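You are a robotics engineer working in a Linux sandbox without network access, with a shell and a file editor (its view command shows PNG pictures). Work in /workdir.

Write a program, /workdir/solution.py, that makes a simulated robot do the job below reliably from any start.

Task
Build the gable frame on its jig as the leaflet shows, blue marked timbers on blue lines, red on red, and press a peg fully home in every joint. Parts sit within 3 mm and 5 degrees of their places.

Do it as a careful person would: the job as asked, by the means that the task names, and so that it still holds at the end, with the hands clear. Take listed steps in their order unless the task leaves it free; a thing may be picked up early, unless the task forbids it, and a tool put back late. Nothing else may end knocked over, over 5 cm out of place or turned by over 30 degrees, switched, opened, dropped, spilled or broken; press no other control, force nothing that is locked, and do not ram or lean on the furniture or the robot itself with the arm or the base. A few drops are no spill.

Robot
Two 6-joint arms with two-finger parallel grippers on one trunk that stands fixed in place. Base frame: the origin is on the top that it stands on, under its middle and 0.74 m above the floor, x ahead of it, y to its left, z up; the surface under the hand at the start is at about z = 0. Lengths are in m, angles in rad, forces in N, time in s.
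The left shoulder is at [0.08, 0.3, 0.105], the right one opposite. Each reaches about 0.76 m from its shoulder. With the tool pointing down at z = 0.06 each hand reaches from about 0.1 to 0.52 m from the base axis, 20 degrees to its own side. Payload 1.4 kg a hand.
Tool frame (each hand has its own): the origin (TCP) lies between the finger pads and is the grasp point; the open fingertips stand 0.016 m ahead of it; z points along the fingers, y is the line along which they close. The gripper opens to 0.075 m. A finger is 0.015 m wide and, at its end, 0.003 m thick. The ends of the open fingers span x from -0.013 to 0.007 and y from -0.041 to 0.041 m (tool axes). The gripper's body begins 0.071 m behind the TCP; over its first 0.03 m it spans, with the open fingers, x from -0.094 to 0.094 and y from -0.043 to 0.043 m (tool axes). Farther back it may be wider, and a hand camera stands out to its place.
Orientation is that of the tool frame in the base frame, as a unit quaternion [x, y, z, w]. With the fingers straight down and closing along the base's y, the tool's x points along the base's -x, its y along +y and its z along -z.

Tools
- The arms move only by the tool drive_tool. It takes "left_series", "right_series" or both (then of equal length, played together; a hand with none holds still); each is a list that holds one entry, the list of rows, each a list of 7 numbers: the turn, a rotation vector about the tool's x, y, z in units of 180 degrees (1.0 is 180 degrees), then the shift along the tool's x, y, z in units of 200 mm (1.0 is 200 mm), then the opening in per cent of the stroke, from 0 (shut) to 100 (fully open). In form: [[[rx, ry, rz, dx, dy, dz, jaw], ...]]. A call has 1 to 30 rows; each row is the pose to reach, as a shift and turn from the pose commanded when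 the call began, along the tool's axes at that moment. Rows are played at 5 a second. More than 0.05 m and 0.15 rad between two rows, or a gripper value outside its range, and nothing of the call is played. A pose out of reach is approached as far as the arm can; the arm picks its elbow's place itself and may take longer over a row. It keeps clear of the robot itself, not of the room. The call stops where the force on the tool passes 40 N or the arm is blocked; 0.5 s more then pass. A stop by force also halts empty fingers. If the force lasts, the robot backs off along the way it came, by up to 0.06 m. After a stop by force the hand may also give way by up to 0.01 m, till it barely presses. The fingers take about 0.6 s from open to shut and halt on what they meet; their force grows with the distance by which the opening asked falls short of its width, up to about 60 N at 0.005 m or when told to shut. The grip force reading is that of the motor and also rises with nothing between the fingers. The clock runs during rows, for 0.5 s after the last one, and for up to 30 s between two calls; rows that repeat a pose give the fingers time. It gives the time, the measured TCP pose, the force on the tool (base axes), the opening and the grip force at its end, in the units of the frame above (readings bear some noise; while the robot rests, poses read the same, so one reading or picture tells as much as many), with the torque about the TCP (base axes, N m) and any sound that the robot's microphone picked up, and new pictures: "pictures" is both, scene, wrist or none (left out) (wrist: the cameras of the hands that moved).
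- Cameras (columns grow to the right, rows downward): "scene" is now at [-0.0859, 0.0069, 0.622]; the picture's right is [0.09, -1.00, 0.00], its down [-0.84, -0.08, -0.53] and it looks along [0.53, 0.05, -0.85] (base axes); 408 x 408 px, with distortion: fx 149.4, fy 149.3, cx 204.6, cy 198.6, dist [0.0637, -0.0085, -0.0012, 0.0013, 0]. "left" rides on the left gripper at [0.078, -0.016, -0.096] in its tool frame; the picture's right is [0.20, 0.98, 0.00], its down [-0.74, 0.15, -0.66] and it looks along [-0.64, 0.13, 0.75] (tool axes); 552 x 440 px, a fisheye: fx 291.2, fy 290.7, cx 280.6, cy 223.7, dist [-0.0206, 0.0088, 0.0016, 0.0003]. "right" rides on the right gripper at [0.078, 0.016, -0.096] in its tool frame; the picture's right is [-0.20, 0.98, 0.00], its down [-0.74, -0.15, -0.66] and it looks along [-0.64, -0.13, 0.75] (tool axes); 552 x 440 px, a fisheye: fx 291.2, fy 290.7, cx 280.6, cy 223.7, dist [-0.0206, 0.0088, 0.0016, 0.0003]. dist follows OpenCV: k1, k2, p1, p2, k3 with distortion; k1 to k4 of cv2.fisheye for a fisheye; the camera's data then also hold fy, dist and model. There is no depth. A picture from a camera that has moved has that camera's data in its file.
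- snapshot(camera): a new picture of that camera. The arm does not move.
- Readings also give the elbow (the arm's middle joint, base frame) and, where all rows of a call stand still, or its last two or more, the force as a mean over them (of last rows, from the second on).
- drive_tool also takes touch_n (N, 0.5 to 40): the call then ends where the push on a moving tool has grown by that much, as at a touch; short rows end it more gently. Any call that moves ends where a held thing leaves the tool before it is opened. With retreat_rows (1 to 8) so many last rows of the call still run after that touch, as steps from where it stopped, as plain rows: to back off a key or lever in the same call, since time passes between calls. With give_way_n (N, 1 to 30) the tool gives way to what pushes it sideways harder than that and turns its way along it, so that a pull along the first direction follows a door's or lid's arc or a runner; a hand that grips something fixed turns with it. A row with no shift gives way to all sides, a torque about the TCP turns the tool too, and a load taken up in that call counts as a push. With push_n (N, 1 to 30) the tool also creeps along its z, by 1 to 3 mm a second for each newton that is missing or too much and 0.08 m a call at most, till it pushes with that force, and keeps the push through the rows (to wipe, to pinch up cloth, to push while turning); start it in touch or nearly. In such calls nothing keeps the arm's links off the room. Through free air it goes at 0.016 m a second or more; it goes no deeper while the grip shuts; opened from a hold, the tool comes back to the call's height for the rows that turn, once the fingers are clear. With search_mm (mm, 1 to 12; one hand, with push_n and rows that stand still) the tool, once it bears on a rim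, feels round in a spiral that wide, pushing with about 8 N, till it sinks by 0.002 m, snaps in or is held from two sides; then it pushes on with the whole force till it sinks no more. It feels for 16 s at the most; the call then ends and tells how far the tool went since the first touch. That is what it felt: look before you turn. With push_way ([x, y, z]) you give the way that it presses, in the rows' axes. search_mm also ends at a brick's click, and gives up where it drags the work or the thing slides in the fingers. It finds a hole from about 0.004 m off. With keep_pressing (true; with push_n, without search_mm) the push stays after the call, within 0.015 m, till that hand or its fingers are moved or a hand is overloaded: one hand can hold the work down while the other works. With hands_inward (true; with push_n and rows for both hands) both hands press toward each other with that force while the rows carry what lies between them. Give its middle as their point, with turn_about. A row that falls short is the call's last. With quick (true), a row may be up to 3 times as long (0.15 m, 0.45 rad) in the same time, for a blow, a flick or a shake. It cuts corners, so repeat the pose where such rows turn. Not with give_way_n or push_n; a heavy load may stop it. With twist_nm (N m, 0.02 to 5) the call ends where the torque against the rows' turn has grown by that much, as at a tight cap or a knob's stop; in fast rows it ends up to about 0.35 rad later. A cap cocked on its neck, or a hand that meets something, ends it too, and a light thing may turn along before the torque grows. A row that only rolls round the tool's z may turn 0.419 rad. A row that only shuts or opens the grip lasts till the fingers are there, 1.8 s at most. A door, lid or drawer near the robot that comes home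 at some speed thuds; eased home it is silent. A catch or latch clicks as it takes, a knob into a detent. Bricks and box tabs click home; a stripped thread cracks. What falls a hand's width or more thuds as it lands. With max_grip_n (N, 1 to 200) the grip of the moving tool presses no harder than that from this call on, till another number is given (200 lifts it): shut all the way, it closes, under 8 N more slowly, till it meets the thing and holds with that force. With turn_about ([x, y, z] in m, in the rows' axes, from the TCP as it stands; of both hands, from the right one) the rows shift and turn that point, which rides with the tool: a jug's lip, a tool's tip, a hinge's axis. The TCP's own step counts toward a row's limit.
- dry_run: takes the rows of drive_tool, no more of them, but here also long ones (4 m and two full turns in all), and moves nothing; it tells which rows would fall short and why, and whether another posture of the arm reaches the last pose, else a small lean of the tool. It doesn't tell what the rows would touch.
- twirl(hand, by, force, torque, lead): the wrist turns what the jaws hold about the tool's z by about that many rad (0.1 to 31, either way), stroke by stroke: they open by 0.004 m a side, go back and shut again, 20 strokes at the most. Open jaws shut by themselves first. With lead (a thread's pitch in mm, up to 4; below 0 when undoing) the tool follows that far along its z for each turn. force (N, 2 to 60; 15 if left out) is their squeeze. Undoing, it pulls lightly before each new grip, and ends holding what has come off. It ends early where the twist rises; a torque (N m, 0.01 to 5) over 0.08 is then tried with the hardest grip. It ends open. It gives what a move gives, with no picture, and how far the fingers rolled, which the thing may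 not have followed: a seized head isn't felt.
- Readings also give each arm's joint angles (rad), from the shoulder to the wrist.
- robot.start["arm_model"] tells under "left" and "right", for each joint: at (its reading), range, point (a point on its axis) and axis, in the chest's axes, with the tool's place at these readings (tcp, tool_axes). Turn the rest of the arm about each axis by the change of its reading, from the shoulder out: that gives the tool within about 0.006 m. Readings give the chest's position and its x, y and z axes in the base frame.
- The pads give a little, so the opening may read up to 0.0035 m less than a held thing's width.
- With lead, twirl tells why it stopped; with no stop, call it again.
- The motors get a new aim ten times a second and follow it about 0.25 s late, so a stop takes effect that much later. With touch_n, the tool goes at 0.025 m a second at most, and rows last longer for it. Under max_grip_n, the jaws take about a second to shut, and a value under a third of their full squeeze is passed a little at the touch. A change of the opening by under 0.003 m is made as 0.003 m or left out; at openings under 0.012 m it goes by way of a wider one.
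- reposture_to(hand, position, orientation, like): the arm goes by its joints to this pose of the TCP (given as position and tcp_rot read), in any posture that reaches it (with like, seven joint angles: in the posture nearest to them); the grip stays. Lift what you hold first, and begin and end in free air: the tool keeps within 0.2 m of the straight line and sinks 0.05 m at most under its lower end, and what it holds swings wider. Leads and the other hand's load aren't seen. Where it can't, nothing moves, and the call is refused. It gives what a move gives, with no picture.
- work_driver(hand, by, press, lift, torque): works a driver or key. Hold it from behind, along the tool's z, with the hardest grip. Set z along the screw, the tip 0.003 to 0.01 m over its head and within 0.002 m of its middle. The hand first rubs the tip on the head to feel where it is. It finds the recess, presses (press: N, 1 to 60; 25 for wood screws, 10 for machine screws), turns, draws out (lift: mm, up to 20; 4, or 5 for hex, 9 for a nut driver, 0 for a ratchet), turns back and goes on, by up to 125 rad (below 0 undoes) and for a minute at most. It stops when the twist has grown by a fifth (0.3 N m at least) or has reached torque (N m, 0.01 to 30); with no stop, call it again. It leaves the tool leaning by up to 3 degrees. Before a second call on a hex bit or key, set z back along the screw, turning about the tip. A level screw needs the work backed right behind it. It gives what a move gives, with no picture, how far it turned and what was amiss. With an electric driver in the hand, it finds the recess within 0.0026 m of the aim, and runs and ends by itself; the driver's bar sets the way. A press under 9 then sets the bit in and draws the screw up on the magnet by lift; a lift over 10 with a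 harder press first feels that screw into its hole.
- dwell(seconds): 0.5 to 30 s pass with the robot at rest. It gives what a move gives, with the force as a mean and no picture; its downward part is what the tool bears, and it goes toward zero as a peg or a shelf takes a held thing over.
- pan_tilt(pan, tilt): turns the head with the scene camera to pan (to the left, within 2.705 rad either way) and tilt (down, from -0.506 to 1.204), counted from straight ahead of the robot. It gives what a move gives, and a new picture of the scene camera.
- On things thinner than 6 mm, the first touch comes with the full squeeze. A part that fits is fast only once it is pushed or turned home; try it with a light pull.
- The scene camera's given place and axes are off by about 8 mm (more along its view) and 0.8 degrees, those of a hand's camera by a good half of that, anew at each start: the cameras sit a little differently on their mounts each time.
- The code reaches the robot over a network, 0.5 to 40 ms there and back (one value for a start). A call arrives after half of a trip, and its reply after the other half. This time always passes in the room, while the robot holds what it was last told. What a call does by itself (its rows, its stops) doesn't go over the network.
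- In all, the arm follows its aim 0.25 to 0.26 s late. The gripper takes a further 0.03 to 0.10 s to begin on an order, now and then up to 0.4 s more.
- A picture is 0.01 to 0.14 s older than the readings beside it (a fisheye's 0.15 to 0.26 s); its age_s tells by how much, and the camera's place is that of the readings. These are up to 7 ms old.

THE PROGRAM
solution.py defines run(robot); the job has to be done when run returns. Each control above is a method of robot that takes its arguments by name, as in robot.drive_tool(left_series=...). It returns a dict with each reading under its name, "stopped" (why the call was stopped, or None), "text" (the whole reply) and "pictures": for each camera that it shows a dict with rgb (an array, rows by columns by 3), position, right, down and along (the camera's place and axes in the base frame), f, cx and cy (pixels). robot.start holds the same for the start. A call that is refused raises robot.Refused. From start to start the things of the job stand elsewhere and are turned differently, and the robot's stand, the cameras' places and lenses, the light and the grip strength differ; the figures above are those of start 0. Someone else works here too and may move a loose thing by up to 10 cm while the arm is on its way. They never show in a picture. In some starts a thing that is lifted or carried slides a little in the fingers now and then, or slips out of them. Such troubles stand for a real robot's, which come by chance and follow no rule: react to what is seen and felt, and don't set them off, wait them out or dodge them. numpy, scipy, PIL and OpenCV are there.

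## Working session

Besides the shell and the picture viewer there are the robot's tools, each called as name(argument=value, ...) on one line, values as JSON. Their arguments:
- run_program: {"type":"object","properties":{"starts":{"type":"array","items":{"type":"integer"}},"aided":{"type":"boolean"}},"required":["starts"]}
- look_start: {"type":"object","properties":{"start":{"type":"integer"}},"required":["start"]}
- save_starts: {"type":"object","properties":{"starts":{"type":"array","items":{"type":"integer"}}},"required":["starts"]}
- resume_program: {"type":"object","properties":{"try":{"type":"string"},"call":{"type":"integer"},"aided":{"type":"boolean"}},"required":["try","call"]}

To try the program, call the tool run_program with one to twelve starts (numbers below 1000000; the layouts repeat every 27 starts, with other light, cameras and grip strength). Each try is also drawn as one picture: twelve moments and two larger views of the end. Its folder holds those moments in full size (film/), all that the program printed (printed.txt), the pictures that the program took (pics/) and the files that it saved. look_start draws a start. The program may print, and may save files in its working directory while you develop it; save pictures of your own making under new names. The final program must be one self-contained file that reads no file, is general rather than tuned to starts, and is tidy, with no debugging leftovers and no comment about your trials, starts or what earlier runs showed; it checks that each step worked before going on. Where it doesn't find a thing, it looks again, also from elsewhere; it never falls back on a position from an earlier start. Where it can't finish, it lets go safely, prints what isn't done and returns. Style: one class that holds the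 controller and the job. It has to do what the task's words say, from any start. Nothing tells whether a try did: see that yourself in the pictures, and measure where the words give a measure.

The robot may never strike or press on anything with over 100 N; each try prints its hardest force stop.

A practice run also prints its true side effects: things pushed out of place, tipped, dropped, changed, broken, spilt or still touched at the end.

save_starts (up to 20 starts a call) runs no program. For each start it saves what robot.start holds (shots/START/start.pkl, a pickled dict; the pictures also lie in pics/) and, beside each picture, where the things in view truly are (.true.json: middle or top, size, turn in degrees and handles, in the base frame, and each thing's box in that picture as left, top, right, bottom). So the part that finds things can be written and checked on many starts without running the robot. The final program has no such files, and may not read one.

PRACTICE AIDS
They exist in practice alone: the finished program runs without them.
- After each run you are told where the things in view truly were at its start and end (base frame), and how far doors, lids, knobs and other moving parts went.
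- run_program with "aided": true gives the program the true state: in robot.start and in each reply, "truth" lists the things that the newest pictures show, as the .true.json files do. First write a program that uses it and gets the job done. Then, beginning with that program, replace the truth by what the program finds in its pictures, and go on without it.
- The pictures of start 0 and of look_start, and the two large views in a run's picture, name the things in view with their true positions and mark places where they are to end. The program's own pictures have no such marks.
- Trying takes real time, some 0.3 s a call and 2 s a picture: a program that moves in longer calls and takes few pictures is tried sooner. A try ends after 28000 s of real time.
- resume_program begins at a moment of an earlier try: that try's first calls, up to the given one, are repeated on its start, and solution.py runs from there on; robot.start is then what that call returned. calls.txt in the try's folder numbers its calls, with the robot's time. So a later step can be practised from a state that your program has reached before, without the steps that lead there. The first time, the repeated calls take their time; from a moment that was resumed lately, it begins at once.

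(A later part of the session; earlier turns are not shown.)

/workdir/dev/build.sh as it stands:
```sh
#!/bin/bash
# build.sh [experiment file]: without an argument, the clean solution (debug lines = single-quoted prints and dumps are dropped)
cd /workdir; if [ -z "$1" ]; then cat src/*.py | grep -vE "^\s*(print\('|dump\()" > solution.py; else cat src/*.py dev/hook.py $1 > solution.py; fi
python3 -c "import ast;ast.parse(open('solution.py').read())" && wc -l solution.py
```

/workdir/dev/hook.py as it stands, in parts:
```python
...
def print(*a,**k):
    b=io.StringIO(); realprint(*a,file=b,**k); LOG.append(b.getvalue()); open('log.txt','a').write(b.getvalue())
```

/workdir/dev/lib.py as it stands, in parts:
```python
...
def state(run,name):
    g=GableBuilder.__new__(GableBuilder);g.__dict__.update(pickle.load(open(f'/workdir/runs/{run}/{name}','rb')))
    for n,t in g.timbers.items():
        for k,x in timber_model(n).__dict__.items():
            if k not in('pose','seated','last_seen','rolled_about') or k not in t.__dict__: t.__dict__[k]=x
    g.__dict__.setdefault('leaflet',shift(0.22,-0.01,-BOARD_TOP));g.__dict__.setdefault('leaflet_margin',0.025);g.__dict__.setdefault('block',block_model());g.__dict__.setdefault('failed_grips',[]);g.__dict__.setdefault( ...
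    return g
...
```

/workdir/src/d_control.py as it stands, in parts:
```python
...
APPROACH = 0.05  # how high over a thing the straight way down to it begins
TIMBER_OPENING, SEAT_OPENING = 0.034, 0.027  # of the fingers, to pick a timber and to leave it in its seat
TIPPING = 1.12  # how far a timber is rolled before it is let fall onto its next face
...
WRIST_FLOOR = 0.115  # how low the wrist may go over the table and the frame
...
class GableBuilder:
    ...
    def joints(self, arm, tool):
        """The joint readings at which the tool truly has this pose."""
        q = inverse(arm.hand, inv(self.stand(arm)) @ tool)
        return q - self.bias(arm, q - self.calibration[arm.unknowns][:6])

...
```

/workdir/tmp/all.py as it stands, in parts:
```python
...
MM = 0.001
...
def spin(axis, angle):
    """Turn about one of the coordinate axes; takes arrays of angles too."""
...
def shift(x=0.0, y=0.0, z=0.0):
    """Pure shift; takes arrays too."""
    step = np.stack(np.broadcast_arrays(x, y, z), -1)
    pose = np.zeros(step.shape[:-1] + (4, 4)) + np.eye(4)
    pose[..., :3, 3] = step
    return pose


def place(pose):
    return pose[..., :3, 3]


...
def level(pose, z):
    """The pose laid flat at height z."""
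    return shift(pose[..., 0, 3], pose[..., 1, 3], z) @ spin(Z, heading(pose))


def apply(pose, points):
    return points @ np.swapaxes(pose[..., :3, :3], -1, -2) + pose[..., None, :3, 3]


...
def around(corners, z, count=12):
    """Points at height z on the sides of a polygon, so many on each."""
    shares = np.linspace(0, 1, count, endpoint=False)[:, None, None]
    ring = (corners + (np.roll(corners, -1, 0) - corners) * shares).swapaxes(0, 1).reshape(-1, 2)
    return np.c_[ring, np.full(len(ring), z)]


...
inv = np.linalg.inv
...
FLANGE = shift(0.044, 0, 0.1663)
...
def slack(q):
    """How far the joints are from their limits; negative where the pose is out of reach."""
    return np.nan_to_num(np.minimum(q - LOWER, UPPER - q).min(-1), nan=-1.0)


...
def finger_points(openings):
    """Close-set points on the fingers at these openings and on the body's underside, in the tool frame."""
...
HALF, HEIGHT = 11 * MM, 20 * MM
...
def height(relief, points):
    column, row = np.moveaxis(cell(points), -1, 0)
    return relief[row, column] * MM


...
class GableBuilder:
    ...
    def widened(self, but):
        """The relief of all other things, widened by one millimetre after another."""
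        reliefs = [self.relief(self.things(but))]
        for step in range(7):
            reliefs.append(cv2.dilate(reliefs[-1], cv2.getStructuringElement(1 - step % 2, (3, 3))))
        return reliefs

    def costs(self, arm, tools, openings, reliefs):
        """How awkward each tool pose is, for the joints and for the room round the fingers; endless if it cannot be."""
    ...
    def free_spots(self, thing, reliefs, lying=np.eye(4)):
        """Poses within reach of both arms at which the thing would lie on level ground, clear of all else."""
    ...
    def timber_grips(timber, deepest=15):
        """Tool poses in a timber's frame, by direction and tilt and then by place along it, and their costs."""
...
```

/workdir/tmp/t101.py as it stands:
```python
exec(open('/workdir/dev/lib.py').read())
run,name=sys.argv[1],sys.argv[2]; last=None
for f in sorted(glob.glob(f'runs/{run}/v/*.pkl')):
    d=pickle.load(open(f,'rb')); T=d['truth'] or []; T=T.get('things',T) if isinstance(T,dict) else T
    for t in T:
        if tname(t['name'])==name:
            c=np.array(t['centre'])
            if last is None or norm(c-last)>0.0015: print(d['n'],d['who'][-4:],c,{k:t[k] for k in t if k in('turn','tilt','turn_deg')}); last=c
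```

```bash
cd /workdir; cat dev/x20.py; dev/build.sh dev/x20.py; free -m; df -h /workdir | tail -1; du -sh runs
```

```text
def run(robot):
    g=hooked(robot)
    try: g.build()
    except Exception: print('CRASH',traceback.format_exc()[-900:])
    realprint(''.join(l[:110].strip()+'\n' for l in LOG if 'TROUBLE' in l or '~' in l or 'Stopped' in l)[-1200:]+''.join(l for l in LOG if 'CRASH' in l),sum(t.seated for t in g.timbers.values()),len(g.seated_pegs()),g.robot.n)
2357 solution.py
               total        used        free      shared  buff/cache   available
Mem:            3984         402        3231          13         616        3582
Swap:              0           0           0
/dev/vda        252G   15G   68G  18% /
13G	runs
```

run_program(starts=[29,31,32,34,35,36,37,39,40,43], aided=true)

```text
start 29: the program ran to its end; ended at 1514 s after 665 calls; force stops 0; side effects: none; picture: runs/044_start29/film.png
truly, at the start (base frame, m): tie beam middle [0.358, 0.317, 0.01], turned 1.0 degrees; collar beam middle [0.255, 0.578, 0.01], turned 79.0 degrees; blue marked post middle [0.123, 0.514, 0.01], turned 12.0 degrees; blue marked brace middle [0.235, -0.211, 0.01], turned 0.0 degrees; blue marked rafter middle [0.275, -0.17, 0.01], turned 0.0 degrees; red marked post middle [0.406, -0.214, 0.01], turned -4.0 degrees; red marked brace middle [0.476, 0.465, 0.01], turned 18.0 degrees; red marked rafter middle [0.239, 0.4, 0.01], turned -14.0 degrees; oak peg middle [0.456, -0.154, 0.007], turned 91.0 degrees; oak peg middle [-0.004, -0.198, 0.007], turned -41.0 degrees; oak peg middle [0.502, -0.373, 0.007], turned -125.0 degrees; oak peg middle [0.085, -0.066, 0.007], turned 155.0 degrees; oak peg middle [0.425, -0.373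, 0.007], turned 2.0 degrees; oak peg middle [0.504, -0.267, 0.007], turned -10.0 degrees; oak peg middle [0.355, -0.392, 0.007], turned 163.0 degrees; oak peg middle [0.233, -0.402, 0.007], turned -68.0 degrees
truly, at the end (base frame, m): tie beam middle [0.269, 0.081, 0.022], turned -90.0 degrees; collar beam middle [0.34, 0.081, 0.022], turned -90.0 degrees; blue marked post middle [0.206, 0.186, 0.022], turned 0.0 degrees; blue marked brace middle [0.236, 0.153, 0.022], turned -45.0 degrees; blue marked rafter middle [0.331, 0.169, 0.022], turned -45.0 degrees; red marked post middle [0.207, -0.024, 0.022], turned 0.0 degrees; red marked brace middle [0.236, 0.008, 0.022], turned 45.0 degrees; red marked rafter middle [0.331, -0.007, 0.022], turned 45.0 degrees; oak peg middle [0.268, 0.041, 0.03], turned 38.0 degrees; oak peg middle [0.419, 0.081, 0.03], turned -142.0 degrees; oak peg middle [0.269, -0.024, 0.03], turned 52.0 degrees; oak peg middle [0.203, -0.024, 0.03], turned 25.0 degrees; oak peg middle [0.268, 0.186, 0.03], turned 40.0 degrees; oak peg middle [0.341, 0.003, 0.03], turned 41.0 degrees; oak peg middle [0.268, 0.121, 0.03], turned 60.0 degrees; oak peg middle [0.34, 0.159, 0.03], turned 61.0 degrees
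TROUBLE the left arm stopped short (stopped in row 8 (left hand): the held thing left the tool; the commanded
TROUBLE a peg has moved 535
TROUBLE the left arm stopped short (out of reach) 569
TROUBLE the right arm stopped short (out of reach) 575
TROUBLE the right arm stopped short (out of reach) 581
TROUBLE the right arm stopped short (stopped in row 21 (right hand): the held thing left the tool; the command
 8 11 665

start 31: the program ran to its end; ended at 1502 s after 678 calls; force stops 0; side effects: none; picture: runs/044_start31/film.png
truly, at the start (base frame, m): tie beam middle [0.397, 0.324, 0.01], turned -5.0 degrees; collar beam middle [0.433, 0.538, 0.01], turned 100.0 degrees; blue marked post middle [0.292, 0.452, 0.01], turned 20.0 degrees; blue marked brace middle [0.279, -0.223, 0.01], turned -2.0 degrees; blue marked rafter middle [0.362, -0.158, 0.01], turned 0.0 degrees; red marked post middle [0.575, -0.265, 0.01], turned 103.0 degrees; red marked rafter middle [0.375, 0.385, 0.01], turned 0.0 degrees; oak peg middle [0.441, -0.404, 0.007], turned -3.0 degrees; oak peg middle [0.189, -0.276, 0.007], turned -126.0 degrees; oak peg middle [0.549, -0.134, 0.006], turned -66.0 degrees; oak peg middle [0.136, -0.242, 0.007], turned -57.0 degrees; oak peg middle [0.521, -0.284, 0.007], turned -82.0 degrees; oak peg middle [0.384, -0.213, 0.007], turned 160.0 degrees; oak peg middle [0.147, -0.172, 0.007], turned -101.0 degrees; oak peg middle [0.281, -0.458, 0.007], turned 74.0 degrees; peg block middle [0.375, -0.31, 0.013], turned -90.0 degrees
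truly, at the end (base frame, m): tie beam middle [0.368, 0.081, 0.022], turned -90.0 degrees; collar beam middle [0.44, 0.081, 0.022], turned -90.0 degrees; blue marked post middle [0.306, 0.185, 0.022], turned 1.0 degrees; blue marked brace middle [0.336, 0.153, 0.022], turned -45.0 degrees; blue marked rafter middle [0.431, 0.168, 0.022], turned -45.0 degrees; red marked post middle [0.307, -0.024, 0.022], turned 0.0 degrees; red marked brace middle [0.336, 0.008, 0.022], turned 45.0 degrees; red marked rafter middle [0.431, -0.007, 0.022], turned 45.0 degrees; oak peg middle [0.368, 0.041, 0.03], turned 72.0 degrees; oak peg middle [0.304, -0.024, 0.03], turned 60.0 degrees; oak peg middle [0.518, 0.081, 0.03], turned -6.0 degrees; oak peg middle [0.44, 0.159, 0.03], turned 68.0 degrees; oak peg middle [0.369, -0.024, 0.03], turned 23.0 degrees; oak peg middle [0.303, 0.185, 0.03], turned 38.0 degrees; oak peg middle [0.44, 0.003, 0.03], turned 50.0 degrees; oak peg middle [0.368, 0.121, 0.03], turned 41.0 degrees
TROUBLE a peg has moved 516
 8 11 678

start 32: the program ran to its end; ended at 2214 s after 926 calls; force stops 0; side effects: none; picture: runs/044_start32/film.png
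truly, at the start (base frame, m): tie beam middle [0.366, 0.273, 0.01], turned -1.0 degrees; collar beam middle [0.296, 0.436, 0.01], turned -4.0 degrees; blue marked post middle [0.459, 0.533, 0.01], turned -26.0 degrees; blue marked brace middle [0.286, -0.284, 0.01], turned 1.0 degrees; blue marked rafter middle [0.369, -0.23, 0.01], turned -1.0 degrees; red marked post middle [0.465, -0.275, 0.01], turned 0.0 degrees; red marked brace middle [0.575, 0.394, 0.01], turned -13.0 degrees; red marked rafter middle [0.354, 0.33, 0.01], turned -4.0 degrees; oak peg middle [0.636, -0.271, 0.007], turned 82.0 degrees; oak peg middle [0.168, -0.408, 0.007], turned -118.0 degrees; oak peg middle [0.158, -0.304, 0.007], turned 76.0 degrees; oak peg middle [0.169, -0.21, 0.007], turned -67.0 degrees; oak peg middle [0.117, -0.051, 0.007], turned -73.0 degrees; oak peg middle [0.47, -0.444, 0.007], turned 47.0 degrees; oak peg middle [0.441, -0.187, 0.007], turned -168.0 degrees; oak peg middle [0.348, -0.483, 0.007], turned -123.0 degrees
truly, at the end (base frame, m): tie beam middle [0.368, 0.031, 0.022], turned -90.0 degrees; collar beam middle [0.441, 0.031, 0.022], turned -90.0 degrees; blue marked post middle [0.306, 0.136, 0.022], turned 0.0 degrees; blue marked brace middle [0.336, 0.103, 0.022], turned -45.0 degrees; blue marked rafter middle [0.431, 0.119, 0.022], turned -45.0 degrees; red marked post middle [0.306, -0.074, 0.022], turned 0.0 degrees; red marked brace middle [0.336, -0.042, 0.022], turned 45.0 degrees; red marked rafter middle [0.431, -0.057, 0.022], turned 45.0 degrees; oak peg middle [0.368, -0.074, 0.03], turned 62.0 degrees; oak peg middle [0.303, -0.074, 0.03], turned 29.0 degrees; oak peg middle [0.369, 0.136, 0.03], turned 87.0 degrees; oak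 peg middle [0.369, 0.07, 0.03], turned 49.0 degrees; oak peg middle [0.304, 0.136, 0.03], turned 35.0 degrees; oak peg middle [0.368, 0.181, 0.03], turned 69.0 degrees; oak peg middle [0.518, 0.031, 0.03], turned 170.0 degrees; oak peg middle [0.369, -0.119, 0.03], turned 37.0 degrees
TROUBLE the left hand missed a peg 334
TROUBLE the left hand missed a peg 385
TROUBLE the jig is not where it was 657
TROUBLE a peg has moved 669
TROUBLE no grip suits the peg 676
TROUBLE no grip suits the peg 733
 8 11 926

start 34: the program ran to its end; ended at 1667 s after 773 calls; force stops 0; side effects: none; picture: runs/044_start34/film.png
truly, at the start (base frame, m): tie beam middle [0.388, 0.344, 0.01], turned -1.0 degrees; collar beam middle [0.289, 0.502, 0.01], turned -2.0 degrees; blue marked post middle [0.375, 0.584, 0.01], turned -18.0 degrees; blue marked brace middle [0.285, -0.225, 0.01], turned 0.0 degrees; blue marked rafter middle [0.308, -0.18, 0.01], turned -3.0 degrees; red marked post middle [0.578, -0.252, 0.01], turned 25.0 degrees; red marked brace middle [0.471, 0.442, 0.01], turned -1.0 degrees; red marked rafter middle [0.385, 0.388, 0.01], turned 1.0 degrees; oak peg middle [0.12, -0.141, 0.007], turned 103.0 degrees; oak peg middle [0.3, -0.264, 0.007], turned -19.0 degrees; oak peg middle [0.446, -0.404, 0.007], turned -148.0 degrees; oak peg middle [0.415, -0.132, 0.012], turned -70.0 degrees; oak peg middle [0.347, -0.135, 0.012], turned -99.0 degrees; oak peg middle [0.492, -0.143, 0.006], turned -99.0 degrees; oak peg middle [0.563, -0.146, 0.006], turned 126.0 degrees; oak peg middle [0.474, -0.214, 0.007], turned -54.0 degrees
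truly, at the end (base frame, m): tie beam middle [0.368, 0.08, 0.022], turned -90.0 degrees; collar beam middle [0.44, 0.08, 0.022], turned -90.0 degrees; blue marked post middle [0.306, 0.185, 0.022], turned 0.0 degrees; blue marked brace middle [0.336, 0.153, 0.022], turned -45.0 degrees; blue marked rafter middle [0.43, 0.168, 0.022], turned -45.0 degrees; red marked post middle [0.306, -0.025, 0.022], turned 0.0 degrees; red marked brace middle [0.336, 0.008, 0.022], turned 45.0 degrees; red marked rafter middle [0.43, -0.007, 0.022], turned 45.0 degrees; oak peg middle [0.368, -0.025, 0.03], turned 66.0 degrees; oak peg middle [0.368, 0.185, 0.03], turned 45.0 degrees; oak peg middle [0.368, 0.231, 0.03], turned 72.0 degrees; oak peg middle [0.368, 0.04, 0.03], turned 73.0 degrees; oak peg middle [0.44, 0.158, 0.03], turned 45.0 degrees; oak peg middle [0.368, -0.07, 0.03], turned 59.0 degrees; oak peg middle [0.303, 0.185, 0.03], turned -7.0 degrees; oak peg middle [0.368, 0.12, 0.03], turned -98.0 degrees
TROUBLE the blue brace has moved 149
TROUBLE the blue rafter is not to be seen in the fingers 220
TROUBLE the blue rafter has moved 231
TROUBLE a peg has moved 719
 8 11 773

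start 35: the program ran to its end; ended at 1405 s after 646 calls; force stops 0; side effects: none; picture: runs/044_start35/film.png
truly, at the start (base frame, m): tie beam middle [0.381, 0.318, 0.01], turned -2.0 degrees; collar beam middle [0.439, 0.567, 0.01], turned 170.0 degrees; blue marked post middle [0.295, 0.559, 0.01], turned -85.0 degrees; blue marked brace middle [0.285, -0.225, 0.01], turned 0.0 degrees; blue marked rafter middle [0.375, -0.17, 0.01], turned 0.0 degrees; red marked post middle [0.463, -0.224, 0.01], turned 0.0 degrees; red marked brace middle [0.487, 0.489, 0.01], turned 18.0 degrees; red marked rafter middle [0.313, 0.409, 0.01], turned -3.0 degrees; oak peg middle [0.416, -0.135, 0.006], turned -66.0 degrees; oak peg middle [0.161, -0.287, 0.007], turned -175.0 degrees; oak peg middle [0.123, -0.191, 0.007], turned 85.0 degrees; oak peg middle [0.577, -0.356, 0.007], turned -60.0 degrees; oak peg middle [0.402, -0.463, 0.007], turned -4.0 degrees; oak peg middle [0.499, -0.139, 0.007], turned -167.0 degrees; oak peg middle [0.543, -0.171, 0.007], turned 23.0 degrees; oak peg middle [0.198, -0.379, 0.007], turned 51.0 degrees
truly, at the end (base frame, m): tie beam middle [0.368, 0.081, 0.022], turned -90.0 degrees; collar beam middle [0.44, 0.081, 0.022], turned -90.0 degrees; blue marked post middle [0.306, 0.185, 0.022], turned 0.0 degrees; blue marked brace middle [0.336, 0.153, 0.022], turned -45.0 degrees; blue marked rafter middle [0.43, 0.169, 0.022], turned -45.0 degrees; red marked post middle [0.306, -0.024, 0.022], turned 0.0 degrees; red marked brace middle [0.336, 0.008, 0.022], turned 45.0 degrees; red marked rafter middle [0.431, -0.007, 0.022], turned 45.0 degrees; oak peg middle [0.518, 0.081, 0.03], turned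 -52.0 degrees; oak peg middle [0.368, 0.186, 0.03], turned 90.0 degrees; oak peg middle [0.303, 0.185, 0.03], turned 83.0 degrees; oak peg middle [0.303, -0.024, 0.03], turned 61.0 degrees; oak peg middle [0.368, -0.024, 0.03], turned 40.0 degrees; oak peg middle [0.368, 0.121, 0.03], turned 38.0 degrees; oak peg middle [0.368, 0.231, 0.03], turned 79.0 degrees; oak peg middle [0.368, 0.041, 0.03], turned 27.0 degrees
TROUBLE a peg has moved 540
TROUBLE the fingers missed the peg 585
 8 11 646

start 36: the program ran to its end; ended at 1451 s after 669 calls; force stops 0; side effects: none; picture: runs/044_start36/film.png
truly, at the start (base frame, m): tie beam middle [0.449, 0.326, 0.01], turned -1.0 degrees; collar beam middle [0.333, 0.569, 0.01], turned 129.0 degrees; blue marked post middle [0.28, 0.432, 0.01], turned 0.0 degrees; blue marked brace middle [0.287, -0.217, 0.01], turned -1.0 degrees; blue marked rafter middle [0.375, -0.17, 0.01], turned 0.0 degrees; red marked post middle [0.543, -0.244, 0.01], turned 3.0 degrees; red marked brace middle [0.565, 0.44, 0.01], turned 76.0 degrees; red marked rafter middle [0.351, 0.387, 0.01], turned 1.0 degrees; oak peg middle [0.141, -0.09, 0.007], turned -100.0 degrees; oak peg middle [0.416, -0.207, 0.007], turned -175.0 degrees; oak peg middle [0.27, -0.401, 0.007], turned 47.0 degrees; oak peg middle [0.326, -0.384, 0.007], turned -22.0 degrees; oak peg middle [0.563, -0.334, 0.007], turned 41.0 degrees; oak peg middle [0.401, -0.384, 0.007], turned 159.0 degrees; oak peg middle [0.174, -0.227, 0.007], turned -109.0 degrees; oak peg middle [0.215, -0.274, 0.007], turned 107.0 degrees
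truly, at the end (base frame, m): tie beam middle [0.368, 0.08, 0.022], turned -90.0 degrees; collar beam middle [0.44, 0.08, 0.022], turned -90.0 degrees; blue marked post middle [0.306, 0.185, 0.022], turned 0.0 degrees; blue marked brace middle [0.336, 0.152, 0.022], turned -45.0 degrees; blue marked rafter middle [0.431, 0.168, 0.022], turned -45.0 degrees; red marked post middle [0.306, -0.025, 0.022], turned 0.0 degrees; red marked brace middle [0.336, 0.007, 0.022], turned 45.0 degrees; red marked rafter middle [0.431, -0.008, 0.022], turned 45.0 degrees; oak peg middle [0.303, -0.025, 0.03], turned 17.0 degrees; oak peg middle [0.368, 0.04, 0.03], turned 50.0 degrees; oak peg middle [0.368, -0.07, 0.03], turned 47.0 degrees; oak peg middle [0.303, 0.185, 0.03], turned 92.0 degrees; oak peg middle [0.44, 0.158, 0.03], turned 97.0 degrees; oak peg middle [0.518, 0.08, 0.03], turned 90.0 degrees; oak peg middle [0.44, 0.002, 0.03], turned 54.0 degrees; oak peg middle [0.368, -0.025, 0.03], turned 23.0 degrees
TROUBLE the red post has slid in the fingers 132
TROUBLE a peg has moved 283
 8 11 669

start 37: the program ran to its end; ended at 1219 s after 550 calls; force stops 0; side effects: none; picture: runs/044_start37/film.png
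truly, at the start (base frame, m): tie beam middle [0.312, 0.338, 0.01], turned 1.0 degrees; collar beam middle [0.291, 0.516, 0.01], turned -2.0 degrees; blue marked post middle [0.412, 0.459, 0.01], turned 5.0 degrees; blue marked brace middle [0.285, -0.225, 0.01], turned 0.0 degrees; blue marked rafter middle [0.377, -0.154, 0.01], turned 1.0 degrees; red marked post middle [0.536, -0.339, 0.01], turned 95.0 degrees; red marked brace middle [0.343, 0.616, 0.01], turned -173.0 degrees; red marked rafter middle [0.4, 0.385, 0.01], turned -2.0 degrees; oak peg middle [0.396, -0.22, 0.007], turned 161.0 degrees; oak peg middle [0.297, -0.257, 0.007], turned 163.0 degrees; oak peg middle [0.129, -0.086, 0.007], turned 129.0 degrees; oak peg middle [0.448, -0.223, 0.007], turned 130.0 degrees; oak peg middle [0.405, -0.378, 0.007], turned 64.0 degrees; oak peg middle [0.47, -0.371, 0.007], turned -155.0 degrees; oak peg middle [0.485, -0.457, 0.007], turned -4.0 degrees; oak peg middle [0.25, -0.28, 0.007], turned 88.0 degrees
truly, at the end (base frame, m): tie beam middle [0.369, 0.079, 0.022], turned -90.0 degrees; collar beam middle [0.291, 0.516, 0.01], turned -2.0 degrees; blue marked post middle [0.306, 0.185, 0.022], turned 0.0 degrees; blue marked brace middle [0.336, 0.152, 0.022], turned -45.0 degrees; blue marked rafter middle [0.431, 0.167, 0.022], turned -45.0 degrees; red marked post middle [0.306, -0.025, 0.022], turned 0.0 degrees; red marked brace middle [0.336, 0.007, 0.022], turned 45.0 degrees; red marked rafter middle [0.406, 0.391, 0.011], turned 8.0 degrees; oak peg middle [0.396, -0.22, 0.007], turned 161.0 degrees; oak peg middle [0.297, -0.257, 0.007], turned 163.0 degrees; oak peg middle [0.129, -0.086, 0.007], turned 129.0 degrees; oak peg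 middle [0.448, -0.223, 0.007], turned 130.0 degrees; oak peg middle [0.405, -0.378, 0.007], turned 64.0 degrees; oak peg middle [0.47, -0.371, 0.007], turned -155.0 degrees; oak peg middle [0.485, -0.457, 0.007], turned -4.0 degrees; oak peg middle [0.25, -0.28, 0.007], turned 88.0 degrees
TROUBLE the jig is not where it was 206
TROUBLE the left arm stopped short (stopped in row 4 (left hand): the held thing left the tool; the commanded
TROUBLE no grip suits the red rafter 258
TROUBLE no grip suits the red rafter 274
TROUBLE no grip suits the red rafter 290
TROUBLE no grip suits the red rafter 306
TROUBLE no grip suits the red rafter 322
TROUBLE no grip suits the red rafter 338
TROUBLE no grip suits the red rafter 354
TROUBLE no grip suits the red rafter 370
TROUBLE no grip suits the red rafter 386
TROUBLE no grip suits the red rafter 402
TROUBLE no grip suits the red rafter 418
TROUBLE no grip suits the red rafter 434
TROUBLE no grip suits the red rafter 450
TROUBLE no grip suits the red rafter 466
TROUBLE no grip suits the red rafter 483
TROUBLE no grip suits the red rafter 499
TROUBLE no grip suits the red rafter 515
TROUBLE no grip suits the red rafter 531
TROUBLE no grip suits the red rafter 547
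Stopped: no grip suits the red rafter.
 6 0 550

start 39: the program ran to its end; ended at 1281 s after 583 calls; force stops 0; side effects: none; picture: runs/044_start39/film.png
truly, at the start (base frame, m): tie beam middle [0.421, 0.33, 0.01], turned -3.0 degrees; collar beam middle [0.162, 0.501, 0.01], turned 8.0 degrees; blue marked post middle [0.358, 0.493, 0.01], turned 10.0 degrees; blue marked brace middle [0.264, -0.237, 0.01], turned 9.0 degrees; blue marked rafter middle [0.375, -0.17, 0.01], turned 0.0 degrees; red marked post middle [0.583, -0.234, 0.01], turned 118.0 degrees; red marked brace middle [0.549, 0.462, 0.01], turned -8.0 degrees; red marked rafter middle [0.407, 0.385, 0.01], turned 3.0 degrees; oak peg middle [0.435, -0.224, 0.007], turned 116.0 degrees; oak peg middle [0.205, -0.333, 0.007], turned -80.0 degrees; oak peg middle [0.448, -0.395, 0.007], turned -22.0 degrees; oak peg middle [0.102, -0.092, 0.007], turned 15.0 degrees; oak peg middle [0.215, -0.425, 0.007], turned -94.0 degrees; oak peg middle [0.304, -0.4, 0.007], turned -148.0 degrees; oak peg middle [0.151, -0.252, 0.007], turned 63.0 degrees; oak peg middle [0.452, -0.442, 0.007], turned -40.0 degrees
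truly, at the end (base frame, m): tie beam middle [0.368, 0.081, 0.022], turned -90.0 degrees; collar beam middle [0.441, 0.081, 0.022], turned -90.0 degrees; blue marked post middle [0.306, 0.185, 0.022], turned 0.0 degrees; blue marked brace middle [0.336, 0.153, 0.022], turned -45.0 degrees; blue marked rafter middle [0.431, 0.169, 0.022], turned -45.0 degrees; red marked post middle [0.306, -0.025, 0.022], turned 0.0 degrees; red marked brace middle [0.336, 0.008, 0.022], turned 45.0 degrees; red marked rafter middle [0.431, -0.007, 0.022], turned 45.0 degrees; oak peg middle [0.441, 0.003, 0.03], turned 57.0 degrees; oak peg middle [0.368, 0.231, 0.03], turned 89.0 degrees; oak peg middle [0.368, -0.024, 0.03], turned 67.0 degrees; oak peg middle [0.303, -0.025, 0.03], turned 46.0 degrees; oak peg middle [0.303, 0.185, 0.03], turned 67.0 degrees; oak peg middle [0.518, 0.081, 0.03], turned 89.0 degrees; oak peg middle [0.368, 0.041, 0.03], turned 67.0 degrees; oak peg middle [0.368, 0.186, 0.03], turned 52.0 degrees
TROUBLE the red brace has moved 168
 8 11 583

start 40: the program ran to its end; ended at 1400 s after 630 calls; force stops 0; side effects: none; picture: runs/044_start40/film.png
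truly, at the start (base frame, m): tie beam middle [0.467, 0.337, 0.01], turned 2.0 degrees; collar beam middle [0.415, 0.569, 0.01], turned 179.0 degrees; blue marked post middle [0.271, 0.48, 0.01], turned -159.0 degrees; blue marked brace middle [0.285, -0.225, 0.01], turned 0.0 degrees; blue marked rafter middle [0.342, -0.183, 0.01], turned -1.0 degrees; red marked post middle [0.674, -0.213, 0.01], turned -163.0 degrees; red marked brace middle [0.595, 0.484, 0.01], turned 130.0 degrees; red marked rafter middle [0.346, 0.387, 0.01], turned -1.0 degrees; oak peg middle [0.562, -0.197, 0.007], turned -124.0 degrees; oak peg middle [0.484, -0.133, 0.012], turned -85.0 degrees; oak peg middle [0.553, -0.276, 0.007], turned -163.0 degrees; oak peg middle [0.23, -0.286, 0.007], turned -49.0 degrees; oak peg middle [0.548, -0.347, 0.007], turned -40.0 degrees; oak peg middle [0.335, -0.401, 0.007], turned 19.0 degrees; oak peg middle [0.361, -0.131, 0.006], turned -84.0 degrees; oak peg middle [0.463, -0.422, 0.007], turned 24.0 degrees
truly, at the end (base frame, m): tie beam middle [0.368, 0.081, 0.022], turned -90.0 degrees; collar beam middle [0.44, 0.081, 0.022], turned -90.0 degrees; blue marked post middle [0.306, 0.186, 0.022], turned 0.0 degrees; blue marked brace middle [0.336, 0.153, 0.022], turned -45.0 degrees; blue marked rafter middle [0.43, 0.168, 0.022], turned -45.0 degrees; red marked post middle [0.306, -0.024, 0.022], turned 0.0 degrees; red marked brace middle [0.336, 0.008, 0.022], turned 45.0 degrees; red marked rafter middle [0.43, -0.007, 0.022], turned 45.0 degrees; oak peg middle [0.368, 0.121, 0.03], turned 56.0 degrees; oak peg middle [0.368, 0.186, 0.03], turned 58.0 degrees; oak peg middle [0.368, -0.024, 0.03], turned 39.0 degrees; oak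 peg middle [0.368, 0.041, 0.03], turned 54.0 degrees; oak peg middle [0.303, -0.024, 0.03], turned 55.0 degrees; oak peg middle [0.368, 0.231, 0.03], turned 78.0 degrees; oak peg middle [0.518, 0.081, 0.03], turned 38.0 degrees; oak peg middle [0.44, 0.159, 0.03], turned 44.0 degrees
TROUBLE the blue brace has moved 169
 8 11 630

start 43: the program ran to its end; ended at 1683 s after 772 calls; force stops 0; side effects: none; picture: runs/044_start43/film.png
truly, at the start (base frame, m): tie beam middle [0.414, 0.334, 0.01], turned -1.0 degrees; collar beam middle [0.343, 0.482, 0.01], turned 1.0 degrees; blue marked post middle [0.295, 0.434, 0.01], turned 1.0 degrees; blue marked brace middle [0.334, -0.227, 0.01], turned -2.0 degrees; blue marked rafter middle [0.363, -0.177, 0.01], turned -1.0 degrees; red marked post middle [0.504, -0.219, 0.01], turned 2.0 degrees; red marked brace middle [0.407, 0.545, 0.01], turned 16.0 degrees; red marked rafter middle [0.397, 0.394, 0.01], turned 0.0 degrees; oak peg middle [0.104, -0.13, 0.007], turned 81.0 degrees; oak peg middle [0.233, -0.339, 0.007], turned 149.0 degrees; oak peg middle [0.472, -0.135, 0.006], turned -72.0 degrees; oak peg middle [0.648, -0.276, 0.007], turned 152.0 degrees; oak peg middle [0.284, -0.402, 0.007], turned -174.0 degrees; oak peg middle [0.559, -0.019, 0.014], turned 13.0 degrees; oak peg middle [0.338, -0.44, 0.007], turned 123.0 degrees; oak peg middle [0.558, -0.273, 0.007], turned -161.0 degrees
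truly, at the end (base frame, m): tie beam middle [0.369, 0.081, 0.022], turned -90.0 degrees; collar beam middle [0.441, 0.081, 0.022], turned -90.0 degrees; blue marked post middle [0.307, 0.186, 0.022], turned 0.0 degrees; blue marked brace middle [0.337, 0.153, 0.022], turned -45.0 degrees; blue marked rafter middle [0.431, 0.169, 0.022], turned -45.0 degrees; red marked post middle [0.307, -0.024, 0.022], turned 0.0 degrees; red marked brace middle [0.336, 0.008, 0.022], turned 45.0 degrees; red marked rafter middle [0.431, -0.007, 0.022], turned 45.0 degrees; oak peg middle [0.304, -0.024, 0.03], turned 61.0 degrees; oak peg middle [0.369, 0.121, 0.03], turned 42.0 degrees; oak peg middle [0.369, 0.186, 0.03], turned 6.0 degrees; oak peg middle [0.369, 0.041, 0.03], turned 28.0 degrees; oak peg middle [0.304, 0.186, 0.03], turned 89.0 degrees; oak peg middle [0.369, -0.024, 0.03], turned 112.0 degrees; oak peg middle [0.441, 0.159, 0.03], turned 46.0 degrees; oak peg middle [0.441, 0.003, 0.03], turned 56.0 degrees
TROUBLE a peg does not find its hole 391
TROUBLE the fingers missed the peg 491
TROUBLE a peg has moved 609
TROUBLE a peg has moved 700
TROUBLE the right arm does not reach there 712
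TROUBLE a peg has moved 723
 8 11 772
```

```bash
cd /workdir; grep -n "" runs/044_start37/log.txt | sed -n '/t4.pkl/,$p' | head -60 | cut -c1-210; python3 tmp/t101.py 044_start37 "red rafter" | head -30
```

```text
57:saved t4.pkl at call 191 clock 430.6 cpu 109
58:timber blue rafter 3.6 left False [-37.193   1.439   3.371] [ 0.435 -0.108 -0.894] None 191
59:    descended [-1.3 -1.3  2.5]
60:     199 [[-4.4, -3.3, 52.4], [-5.0, -3.2, 44.2]]
61:     200 [[0.9, 1.1, 21.4], [1.0, -0.5, 22.9]]
62:     201 [[1.5, 1.9, 20.5], [1.3, 2.5, 17.8]]
63:     202 [[1.6, 1.8, 20.3], [1.5, 2.1, 17.5]]
64:     203 [[2.2, 2.2, 19.4], [1.5, 2.6, 10.0]]
65:     204 [[3.5, 2.1, 18.4], [2.0, 3.9, 1.1]]
66:     205 [[4.4, 2.3, 18.6], [3.2, 1.6, 3.6]]
67:TROUBLE the jig is not where it was 206
68:saved trouble206.pkl at call 206 clock 466.5 cpu 115
69:timber blue rafter 1.9 left False [-18.046   0.      1.717] [ 0.149  0.    -0.989] None 216
70:    descended [-1.1 -0.9  0.5]
71:     224 [[-4.2, -1.4, 49.1], [-4.4, -3.1, 45.7]]
72:     225 [[1.0, -0.5, 24.2], [1.0, 1.3, 24.6]]
73:     226 [[-1.2, 0.4, 13.2], [-1.2, 0.3, 13.0]]
74:     227 [[-0.5, 0.2, 9.1], [-0.7, 1.3, 4.6]]
75:    wiggle
76:     228 [[0.6, -0.4, 0.8], [0.5, 2.5, 0.1]]
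77:     230 [[-0.6, 0.0, 0.7], [-0.6, -0.0, 0.3]]
78:saved t5.pkl at call 233 clock 517.9 cpu 119
79:timber red rafter 6.9 left True [-20.35    0.      2.059] [ 0.296  0.    -0.955] None 233
80:    descended [-0.4  0.4  0.4]
81:   ! 240 drive_tool stopped in row 4 (left hand): the held thing left the tool; the commanded pose is now the measured one []
82:TROUBLE the left arm stopped short (stopped in row 4 (left hand): the held thing left the tool; the commanded pose is now the measured one) 240
83:saved trouble240.pkl at call 240 clock 533.3 cpu 122
84:  bar 252 0.8756919 [np.float32(0.41062248), np.float32(0.38933098), np.float64(0.15000000000000002)]
85:  sized 258 0.46208337 [0.412 0.39  0.013] [ 0.99   0.138 -0.004]
86:  fits [] [0.412 0.39  0.013] [-0.004  0.   ]
87:TROUBLE no grip suits the red rafter 258
88:saved trouble258.pkl at call 258 clock 569.2 cpu 128
89:  bar 268 0.8745528 [np.float32(0.40927088), np.float32(0.3890404), np.float64(0.15000000000000002)]
90:  sized 274 0.4368948 [0.412 0.391 0.012] [ 0.989  0.145 -0.006]
91:  fits [] [0.412 0.391 0.012] [-0.006  0.   ]
92:TROUBLE no grip suits the red rafter 274
93:saved trouble274.pkl at call 274 clock 602.2 cpu 136
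94:  bar 284 0.86743784 [np.float32(0.41231698), np.float32(0.3968534), np.float64(0.15000000000000002)]
95:  sized 290 0.5642323 [0.412 0.392 0.011] [ 0.989  0.146 -0.022]
96:  fits [] [0.412 0.392 0.011] [-0.022  0.   ]
97:TROUBLE no grip suits the red rafter 290
98:saved trouble290.pkl at call 290 clock 636.1 cpu 146
99:  bar 300 0.8556124 [np.float32(0.40642303), np.float32(0.38796282), np.float64(0.15000000000000002)]
100:  sized 306 0.40323362 [0.412 0.39  0.012] [ 0.99   0.143 -0.006]
101:  fits [] [0.412 0.39  0.012] [-0.006  0.   ]
102:TROUBLE no grip suits the red rafter 306
103:saved trouble306.pkl at call 306 clock 671.9 cpu 154
104:  bar 316 0.87004477 [np.float32(0.41738516), np.float32(0.39861718), np.float64(0.15000000000000002)]
105:  sized 322 0.45506334 [0.411 0.392 0.012] [ 0.99   0.14  -0.004]
106:  fits [] [0.411 0.392 0.012] [-0.004  0.   ]
107:TROUBLE no grip suits the red rafter 322
108:saved trouble322.pkl at call 322 clock 709.4 cpu 162
109:  bar 332 0.86244357 [np.float32(0.4078623), np.float32(0.3885871), np.float64(0.15000000000000002)]
110:  sized 338 0.41940796 [0.412 0.391 0.012] [ 0.99   0.142 -0.007]
111:  fits [] [0.412 0.391 0.012] [-0.007  0.   ]
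112:TROUBLE no grip suits the red rafter 338
113:saved trouble338.pkl at call 338 clock 744.2 cpu 170
114:  bar 348 0.8527228 [np.float32(0.4120317), np.float32(0.39683607), np.float64(0.15000000000000002)]
115:  sized 354 0.3927184 [0.412 0.39  0.012] [ 0.99   0.142 -0.007]
116:  fits [] [0.412 0.39  0.012] [-0.007  0.   ]
5 ['calibrate', 'travel', 'look', 'drive'] [0.4   0.385 0.01 ] {'tilt': 0}
88 ['reach_for', 'travel', 'look', 'drive'] [0.414 0.411 0.01 ] {'tilt': 0}
246 ['survey', 'travel', 'look', 'drive'] [0.406 0.391 0.011] {'tilt': 90}
```

```bash
cd /workdir; cat tmp/t94.py tmp/t24.py; ls runs/044_start37/v | sed -n '/0199/,/0260/p' | tr '\n' ' '; python3 tmp/t94.py 044_start37 205,206,236,246,254,256
```

```text
exec(open('/workdir/dev/lib.py').read())
run=sys.argv[1]; ims=[]
for n in sys.argv[2].split(','):
    d=pickle.load(open(f'runs/{run}/v/{int(n):04d}.pkl','rb')); im=bright(cv2.imdecode(d['png'],1),1.2).copy()
    cv2.putText(im,f"{n} {d['hand']} {d['who'][-4]} w{d['width']*1e3:.1f}",(3,16),0,.6,(255,0,0),2); ims.append(im)
tile(ims,3,sc=float(sys.argv[3]) if len(sys.argv)>3 else .75)
exec(open('/workdir/dev/lib.py').read())
ims=[]
for spec in sys.argv[1:]:
    run,name,ns=spec.split(':');g=state(run,name+'.pkl')
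    for n in map(int,ns.split(',')):
      for v in views(run,g,None,n,n):
        sets=[(apply(t.pose,t.edges[:,:3]),(0,255,0)) for t in g.timbers.values() if t.pose is not None and not t.seated]
        sets+=[(silhouette(v,p.pose),(0,255,255)) for p in g.pegs]
        if v.held in g.timbers: sets.append((apply(g.view_tool(v)@v.grip,g.timbers[v.held].edges[:,:3]),(255,0,255)))
        if v.held=='peg': sets.append((silhouette(v,g.view_tool(v)@v.grip),(255,0,255)))
        im=overlay(v,sets,1);cv2.putText(im,f'{run[9:]}:{v.n}',(5,20),0,.7,(255,255,0),2);ims.append(im)
tile(ims,3)
0199.pkl 0200.pkl 0201.pkl 0202.pkl 0203.pkl 0204.pkl 0205.pkl 0206.pkl 0212.pkl 0218.pkl 0219.pkl 0224.pkl 0225.pkl 0226.pkl 0227.pkl 0228.pkl 0230.pkl 0233.pkl 0235.pkl 0236.pkl 0246.pkl 0248.pkl 0250.pkl 0252.pkl 0254.pkl 0256.pkl 0258.pkl 0262.pkl 0264.pkl 0266.pkl 0268.pkl 0270.pkl 0272.pkl 0274.pkl 0278.pkl 0280.pkl 0282.pkl 0284.pkl 0286.pkl 0288.pkl 0290.pkl 0294.pkl 0296.pkl 0298.pkl 0300.pkl 0302.pkl 0304.pkl 0306.pkl 0310.pkl 0312.pkl 0314.pkl 0316.pkl 0318.pkl 0320.pkl 0322.pkl 0326.pkl 0328.pkl 0330.pkl 0332.pkl 0334.pkl 0336.pkl 0338.pkl 0342.pkl 0344.pkl 0346.pkl 0348.pkl 0350.pkl 0352.pkl 0354.pkl 0358.pkl 0360.pkl 0362.pkl 0364.pkl 0366.pkl 0368.pkl 0370.pkl 0374.pkl 0376.pkl 0378.pkl 0380.pkl 0382.pkl 0384.pkl 0386.pkl 0390.pkl 0392.pkl 0394.pkl 0396.pkl 0398.pkl 0400.pkl 0402.pkl 0406.pkl 0408.pkl 0410.pkl 0412.pkl 0414.pkl 0416.pkl 0418.pkl 0422.pkl 0424.pkl 0426.pkl 0428.pkl 0430.pkl 0432.pkl 0434.pkl 0438.pkl 0440.pkl 0442.pkl 0444.pkl 0446.pkl 0448.pkl 0450.pkl 0454.pkl 0456.pkl 0458.pkl 0460.pkl 0462.pkl 0464.pkl 0466.pkl 0470.pkl 0472.pkl 0474.pkl 0476.pkl 0479.pkl 0481.pkl 0483.pkl 0487.pkl 0489.pkl 0491.pkl 0493.pkl 0495.pkl 0497.pkl 0499.pkl 0503.pkl 0505.pkl 0507.pkl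 0509.pkl 0511.pkl 0513.pkl 0515.pkl 0519.pkl 0521.pkl 0523.pkl 0525.pkl 0527.pkl 0529.pkl 0531.pkl 0535.pkl 0537.pkl 0539.pkl 0541.pkl 0543.pkl 0545.pkl 0547.pkl 
```

View /workdir/tmp/a.png

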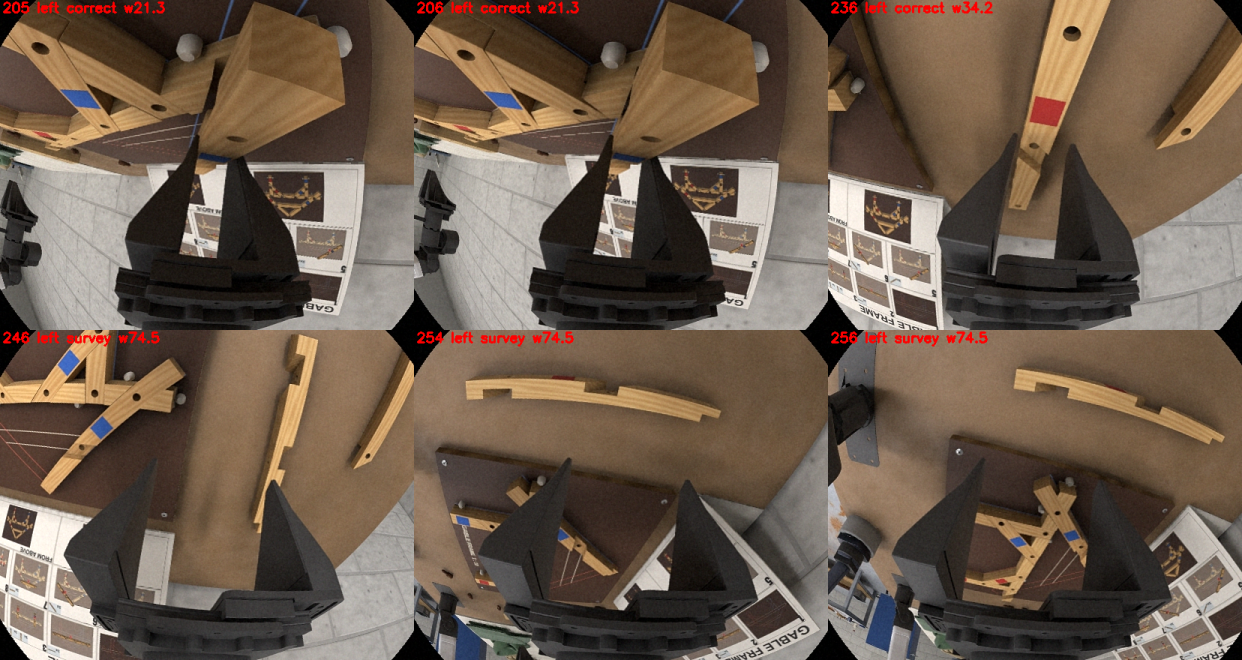

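```bash
cd /workdir; cat > tmp/t126.py <<'E'
exec(open('dev/lib.py').read())
run='044_start37'
g=state(run,'trouble258.pkl'); self=g
timber=g.timbers['red rafter']
timber.pose=shift(.412,.39,.013)@spin(Z,.14)@shift(z=HEIGHT/2)
print(timber.length,timber.rolled_about, place(g.timbers['collar beam'].pose))
reliefs, (tools, costs), plans = self.widened(timber), self.timber_grips(timber, 9), []
pose = timber.pose @ spin(Z, np.pi * (timber.pose[:3, 0] @ timber.rolled_about < 0))
ground = height(reliefs[0], apply(pose, around(timber.outline * (0.9, 0.5), 0, 24)))
flat = np.ptp(ground) < MM
pose = level(pose, ground.max() + HEIGHT + MM)
stops, rows = self.free_spots(timber, reliefs, spin(X, TIPPING * flat)), np.arange(len(tools))
print(flat,len(stops))
for arm in self.arms:
    picks = self.costs(arm, pose @ tools, (2 * HALF, TIMBER_OPENING + 6 * MM), reliefs) + costs + costs[:, ::-1]
    grips = tools[rows, picks.argmin(1)]
    print(arm.hand,picks.min(1))
    T=shift(z=3 * MM) @ stops[:, None] @ grips
    total = self.costs(arm, T, [SEAT_OPENING], reliefs)
    print(total.min(0))
    q=self.joints(arm,T); free=np.minimum(slack(q), slack(self.joints(arm, shift(z=APPROACH) @ T)))
    print((free>0.03).sum(0), ((free>0.03)&(place(T@inv(FLANGE))[...,2]>WRIST_FLOOR)).sum(0))
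    print(place(T@inv(FLANGE))[0,:,2])
    print(apply(T[0],finger_points([SEAT_OPENING]))[...,2].min(-1))
print(np.unique(place(stops).round(2),axis=0))
E
python3 tmp/t126.py; cat dev/x1[5-9].py | head -80
```

```text
0.27 [0. 0. 0.] [0.297 0.517 0.02 ]
True 368
left [  inf   inf   inf 3.491 2.421 2.404 2.857 3.709 8.947   inf   inf   inf   inf   inf   inf   inf   inf   inf]
[inf inf inf inf inf inf inf inf inf inf inf inf inf inf inf inf inf inf]
[ 68  73  81  89  99 105 106 108 113  54  57  55  54  53  60  80  91 104] [0 0 0 0 0 0 0 0 0 0 0 0 0 0 0 0 0 0]
[0.073 0.081 0.088 0.093 0.097 0.099 0.099 0.097 0.094 0.073 0.081 0.088 0.093 0.097 0.099 0.099 0.097 0.094]
[-0.024 -0.016 -0.009 -0.002  0.003  0.002  0.002  0.002  0.    -0.024 -0.016 -0.009 -0.002  0.003  0.002  0.002  0.002  0.   ]
right [inf inf inf inf inf inf inf inf inf inf inf inf inf inf inf inf inf inf]
[inf inf inf inf inf inf inf inf inf inf inf inf inf inf inf inf inf inf]
[31 33 44 54 66 71 83 92 98 68 71 73 70 73 66 61 56 58] [0 0 0 0 0 0 0 0 0 0 0 0 0 0 0 0 0 0]
[0.073 0.081 0.088 0.093 0.097 0.099 0.099 0.097 0.094 0.073 0.081 0.088 0.093 0.097 0.099 0.099 0.097 0.094]
[-0.024 -0.016 -0.009 -0.002  0.003  0.002  0.002  0.002  0.    -0.024 -0.016 -0.009 -0.002  0.003  0.002  0.002  0.002  0.   ]
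[[ 0.13 -0.25  0.02]
 [ 0.13 -0.21  0.02]
 [ 0.13 -0.18  0.02]
 [ 0.13 -0.14  0.02]
 [ 0.13 -0.    0.02]
 [ 0.13  0.03  0.02]
 [ 0.13  0.07  0.02]
 [ 0.13  0.1   0.02]
 [ 0.13  0.17  0.02]
 [ 0.13  0.21  0.02]
 [ 0.13  0.24  0.02]
 [ 0.13  0.35  0.02]
 [ 0.13  0.38  0.02]
 [ 0.13  0.42  0.02]
 [ 0.16 -0.35  0.02]
 [ 0.16 -0.32  0.02]
 [ 0.16 -0.28  0.02]
 [ 0.16 -0.18  0.02]
 [ 0.16 -0.14  0.02]
 [ 0.16 -0.11  0.02]
 [ 0.16 -0.07  0.02]
 [ 0.16 -0.04  0.02]
 [ 0.16 -0.    0.02]
 [ 0.16  0.03  0.02]
 [ 0.16  0.07  0.02]
 [ 0.16  0.1   0.02]
 [ 0.16  0.14  0.02]
 [ 0.16  0.17  0.02]
 [ 0.16  0.21  0.02]
 [ 0.16  0.24  0.02]
 [ 0.16  0.28  0.02]
 [ 0.16  0.31  0.02]
 [ 0.16  0.35  0.02]
 [ 0.16  0.38  0.02]
 [ 0.16  0.42  0.02]
 [ 0.19 -0.35  0.02]
 [ 0.19 -0.32  0.02]
 [ 0.19 -0.28  0.02]
 [ 0.19 -0.18  0.02]
 [ 0.19 -0.14  0.02]
 [ 0.19 -0.11  0.02]
 [ 0.19 -0.04  0.02]
 [ 0.19 -0.    0.02]
 [ 0.19  0.03  0.02]
 [ 0.19  0.07  0.02]
 [ 0.19  0.1   0.02]
 [ 0.19  0.14  0.02]
 [ 0.19  0.17  0.02]
 [ 0.19  0.21  0.02]
 [ 0.19  0.24  0.02]
 [ 0.19  0.28  0.02]
 [ 0.19  0.31  0.02]
 [ 0.19  0.35  0.02]
 [ 0.19  0.38  0.02]
 [ 0.19  0.42  0.02]
 [ 0.22 -0.35  0.02]
 [ 0.22 -0.32  0.02]
 [ 0.22 -0.28  0.02]
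 [ 0.22 -0.18  0.02]
 [ 0.22 -0.14  0.02]
 [ 0.22  0.31  0.02]
 [ 0.22  0.35  0.02]
 [ 0.22  0.38  0.02]
 [ 0.22  0.42  0.02]
 [ 0.25 -0.35  0.02]
 [ 0.25 -0.25  0.02]
 [ 0.25 -0.21  0.02]
 [ 0.25 -0.18  0.02]
 [ 0.25 -0.14  0.02]
 [ 0.25  0.35  0.02]
 [ 0.25  0.38  0.02]
 [ 0.25  0.42  0.02]
 [ 0.28 -0.18  0.02]
 [ 0.28 -0.14  0.02]
 [ 0.28  0.31  0.02]
 [ 0.28  0.35  0.02]
 [ 0.28  0.38  0.02]
 [ 0.28  0.42  0.02]
 [ 0.31 -0.18  0.02]
 [ 0.31 -0.14  0.02]
 [ 0.31  0.31  0.02]
 [ 0.31  0.35  0.02]
 [ 0.31  0.38  0.02]
 [ 0.31  0.42  0.02]
 [ 0.34 -0.21  0.02]
 [ 0.34 -0.18  0.02]
 [ 0.34 -0.14  0.02]
 [ 0.34  0.31  0.02]
 [ 0.34  0.35  0.02]
 [ 0.34  0.38  0.02]
 [ 0.34  0.42  0.02]
 [ 0.37 -0.18  0.02]
 [ 0.37 -0.14  0.02]
 [ 0.37  0.31  0.02]
 [ 0.37  0.35  0.02]
 [ 0.37  0.38  0.02]
 [ 0.37  0.42  0.02]
 [ 0.4  -0.18  0.02]
 [ 0.4  -0.14  0.02]
 [ 0.4   0.31  0.02]
 [ 0.4   0.35  0.02]
 [ 0.4   0.38  0.02]
 [ 0.4   0.42  0.02]
 [ 0.43 -0.14  0.02]
 [ 0.43  0.31  0.02]
 [ 0.43  0.35  0.02]
 [ 0.43  0.38  0.02]
 [ 0.43  0.42  0.02]
 [ 0.46  0.35  0.02]
 [ 0.46  0.38  0.02]
 [ 0.46  0.42  0.02]
 [ 0.49 -0.21  0.02]
 [ 0.49  0.35  0.02]
 [ 0.49  0.38  0.02]
 [ 0.49  0.42  0.02]
 [ 0.52 -0.35  0.02]
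 [ 0.52 -0.32  0.02]
 [ 0.52 -0.28  0.02]
 [ 0.52 -0.25  0.02]
 [ 0.52 -0.21  0.02]
 [ 0.52  0.35  0.02]
 [ 0.52  0.38  0.02]
 [ 0.52  0.42  0.02]]cat: 'dev/x1[5-9].py': No such file or directory
```

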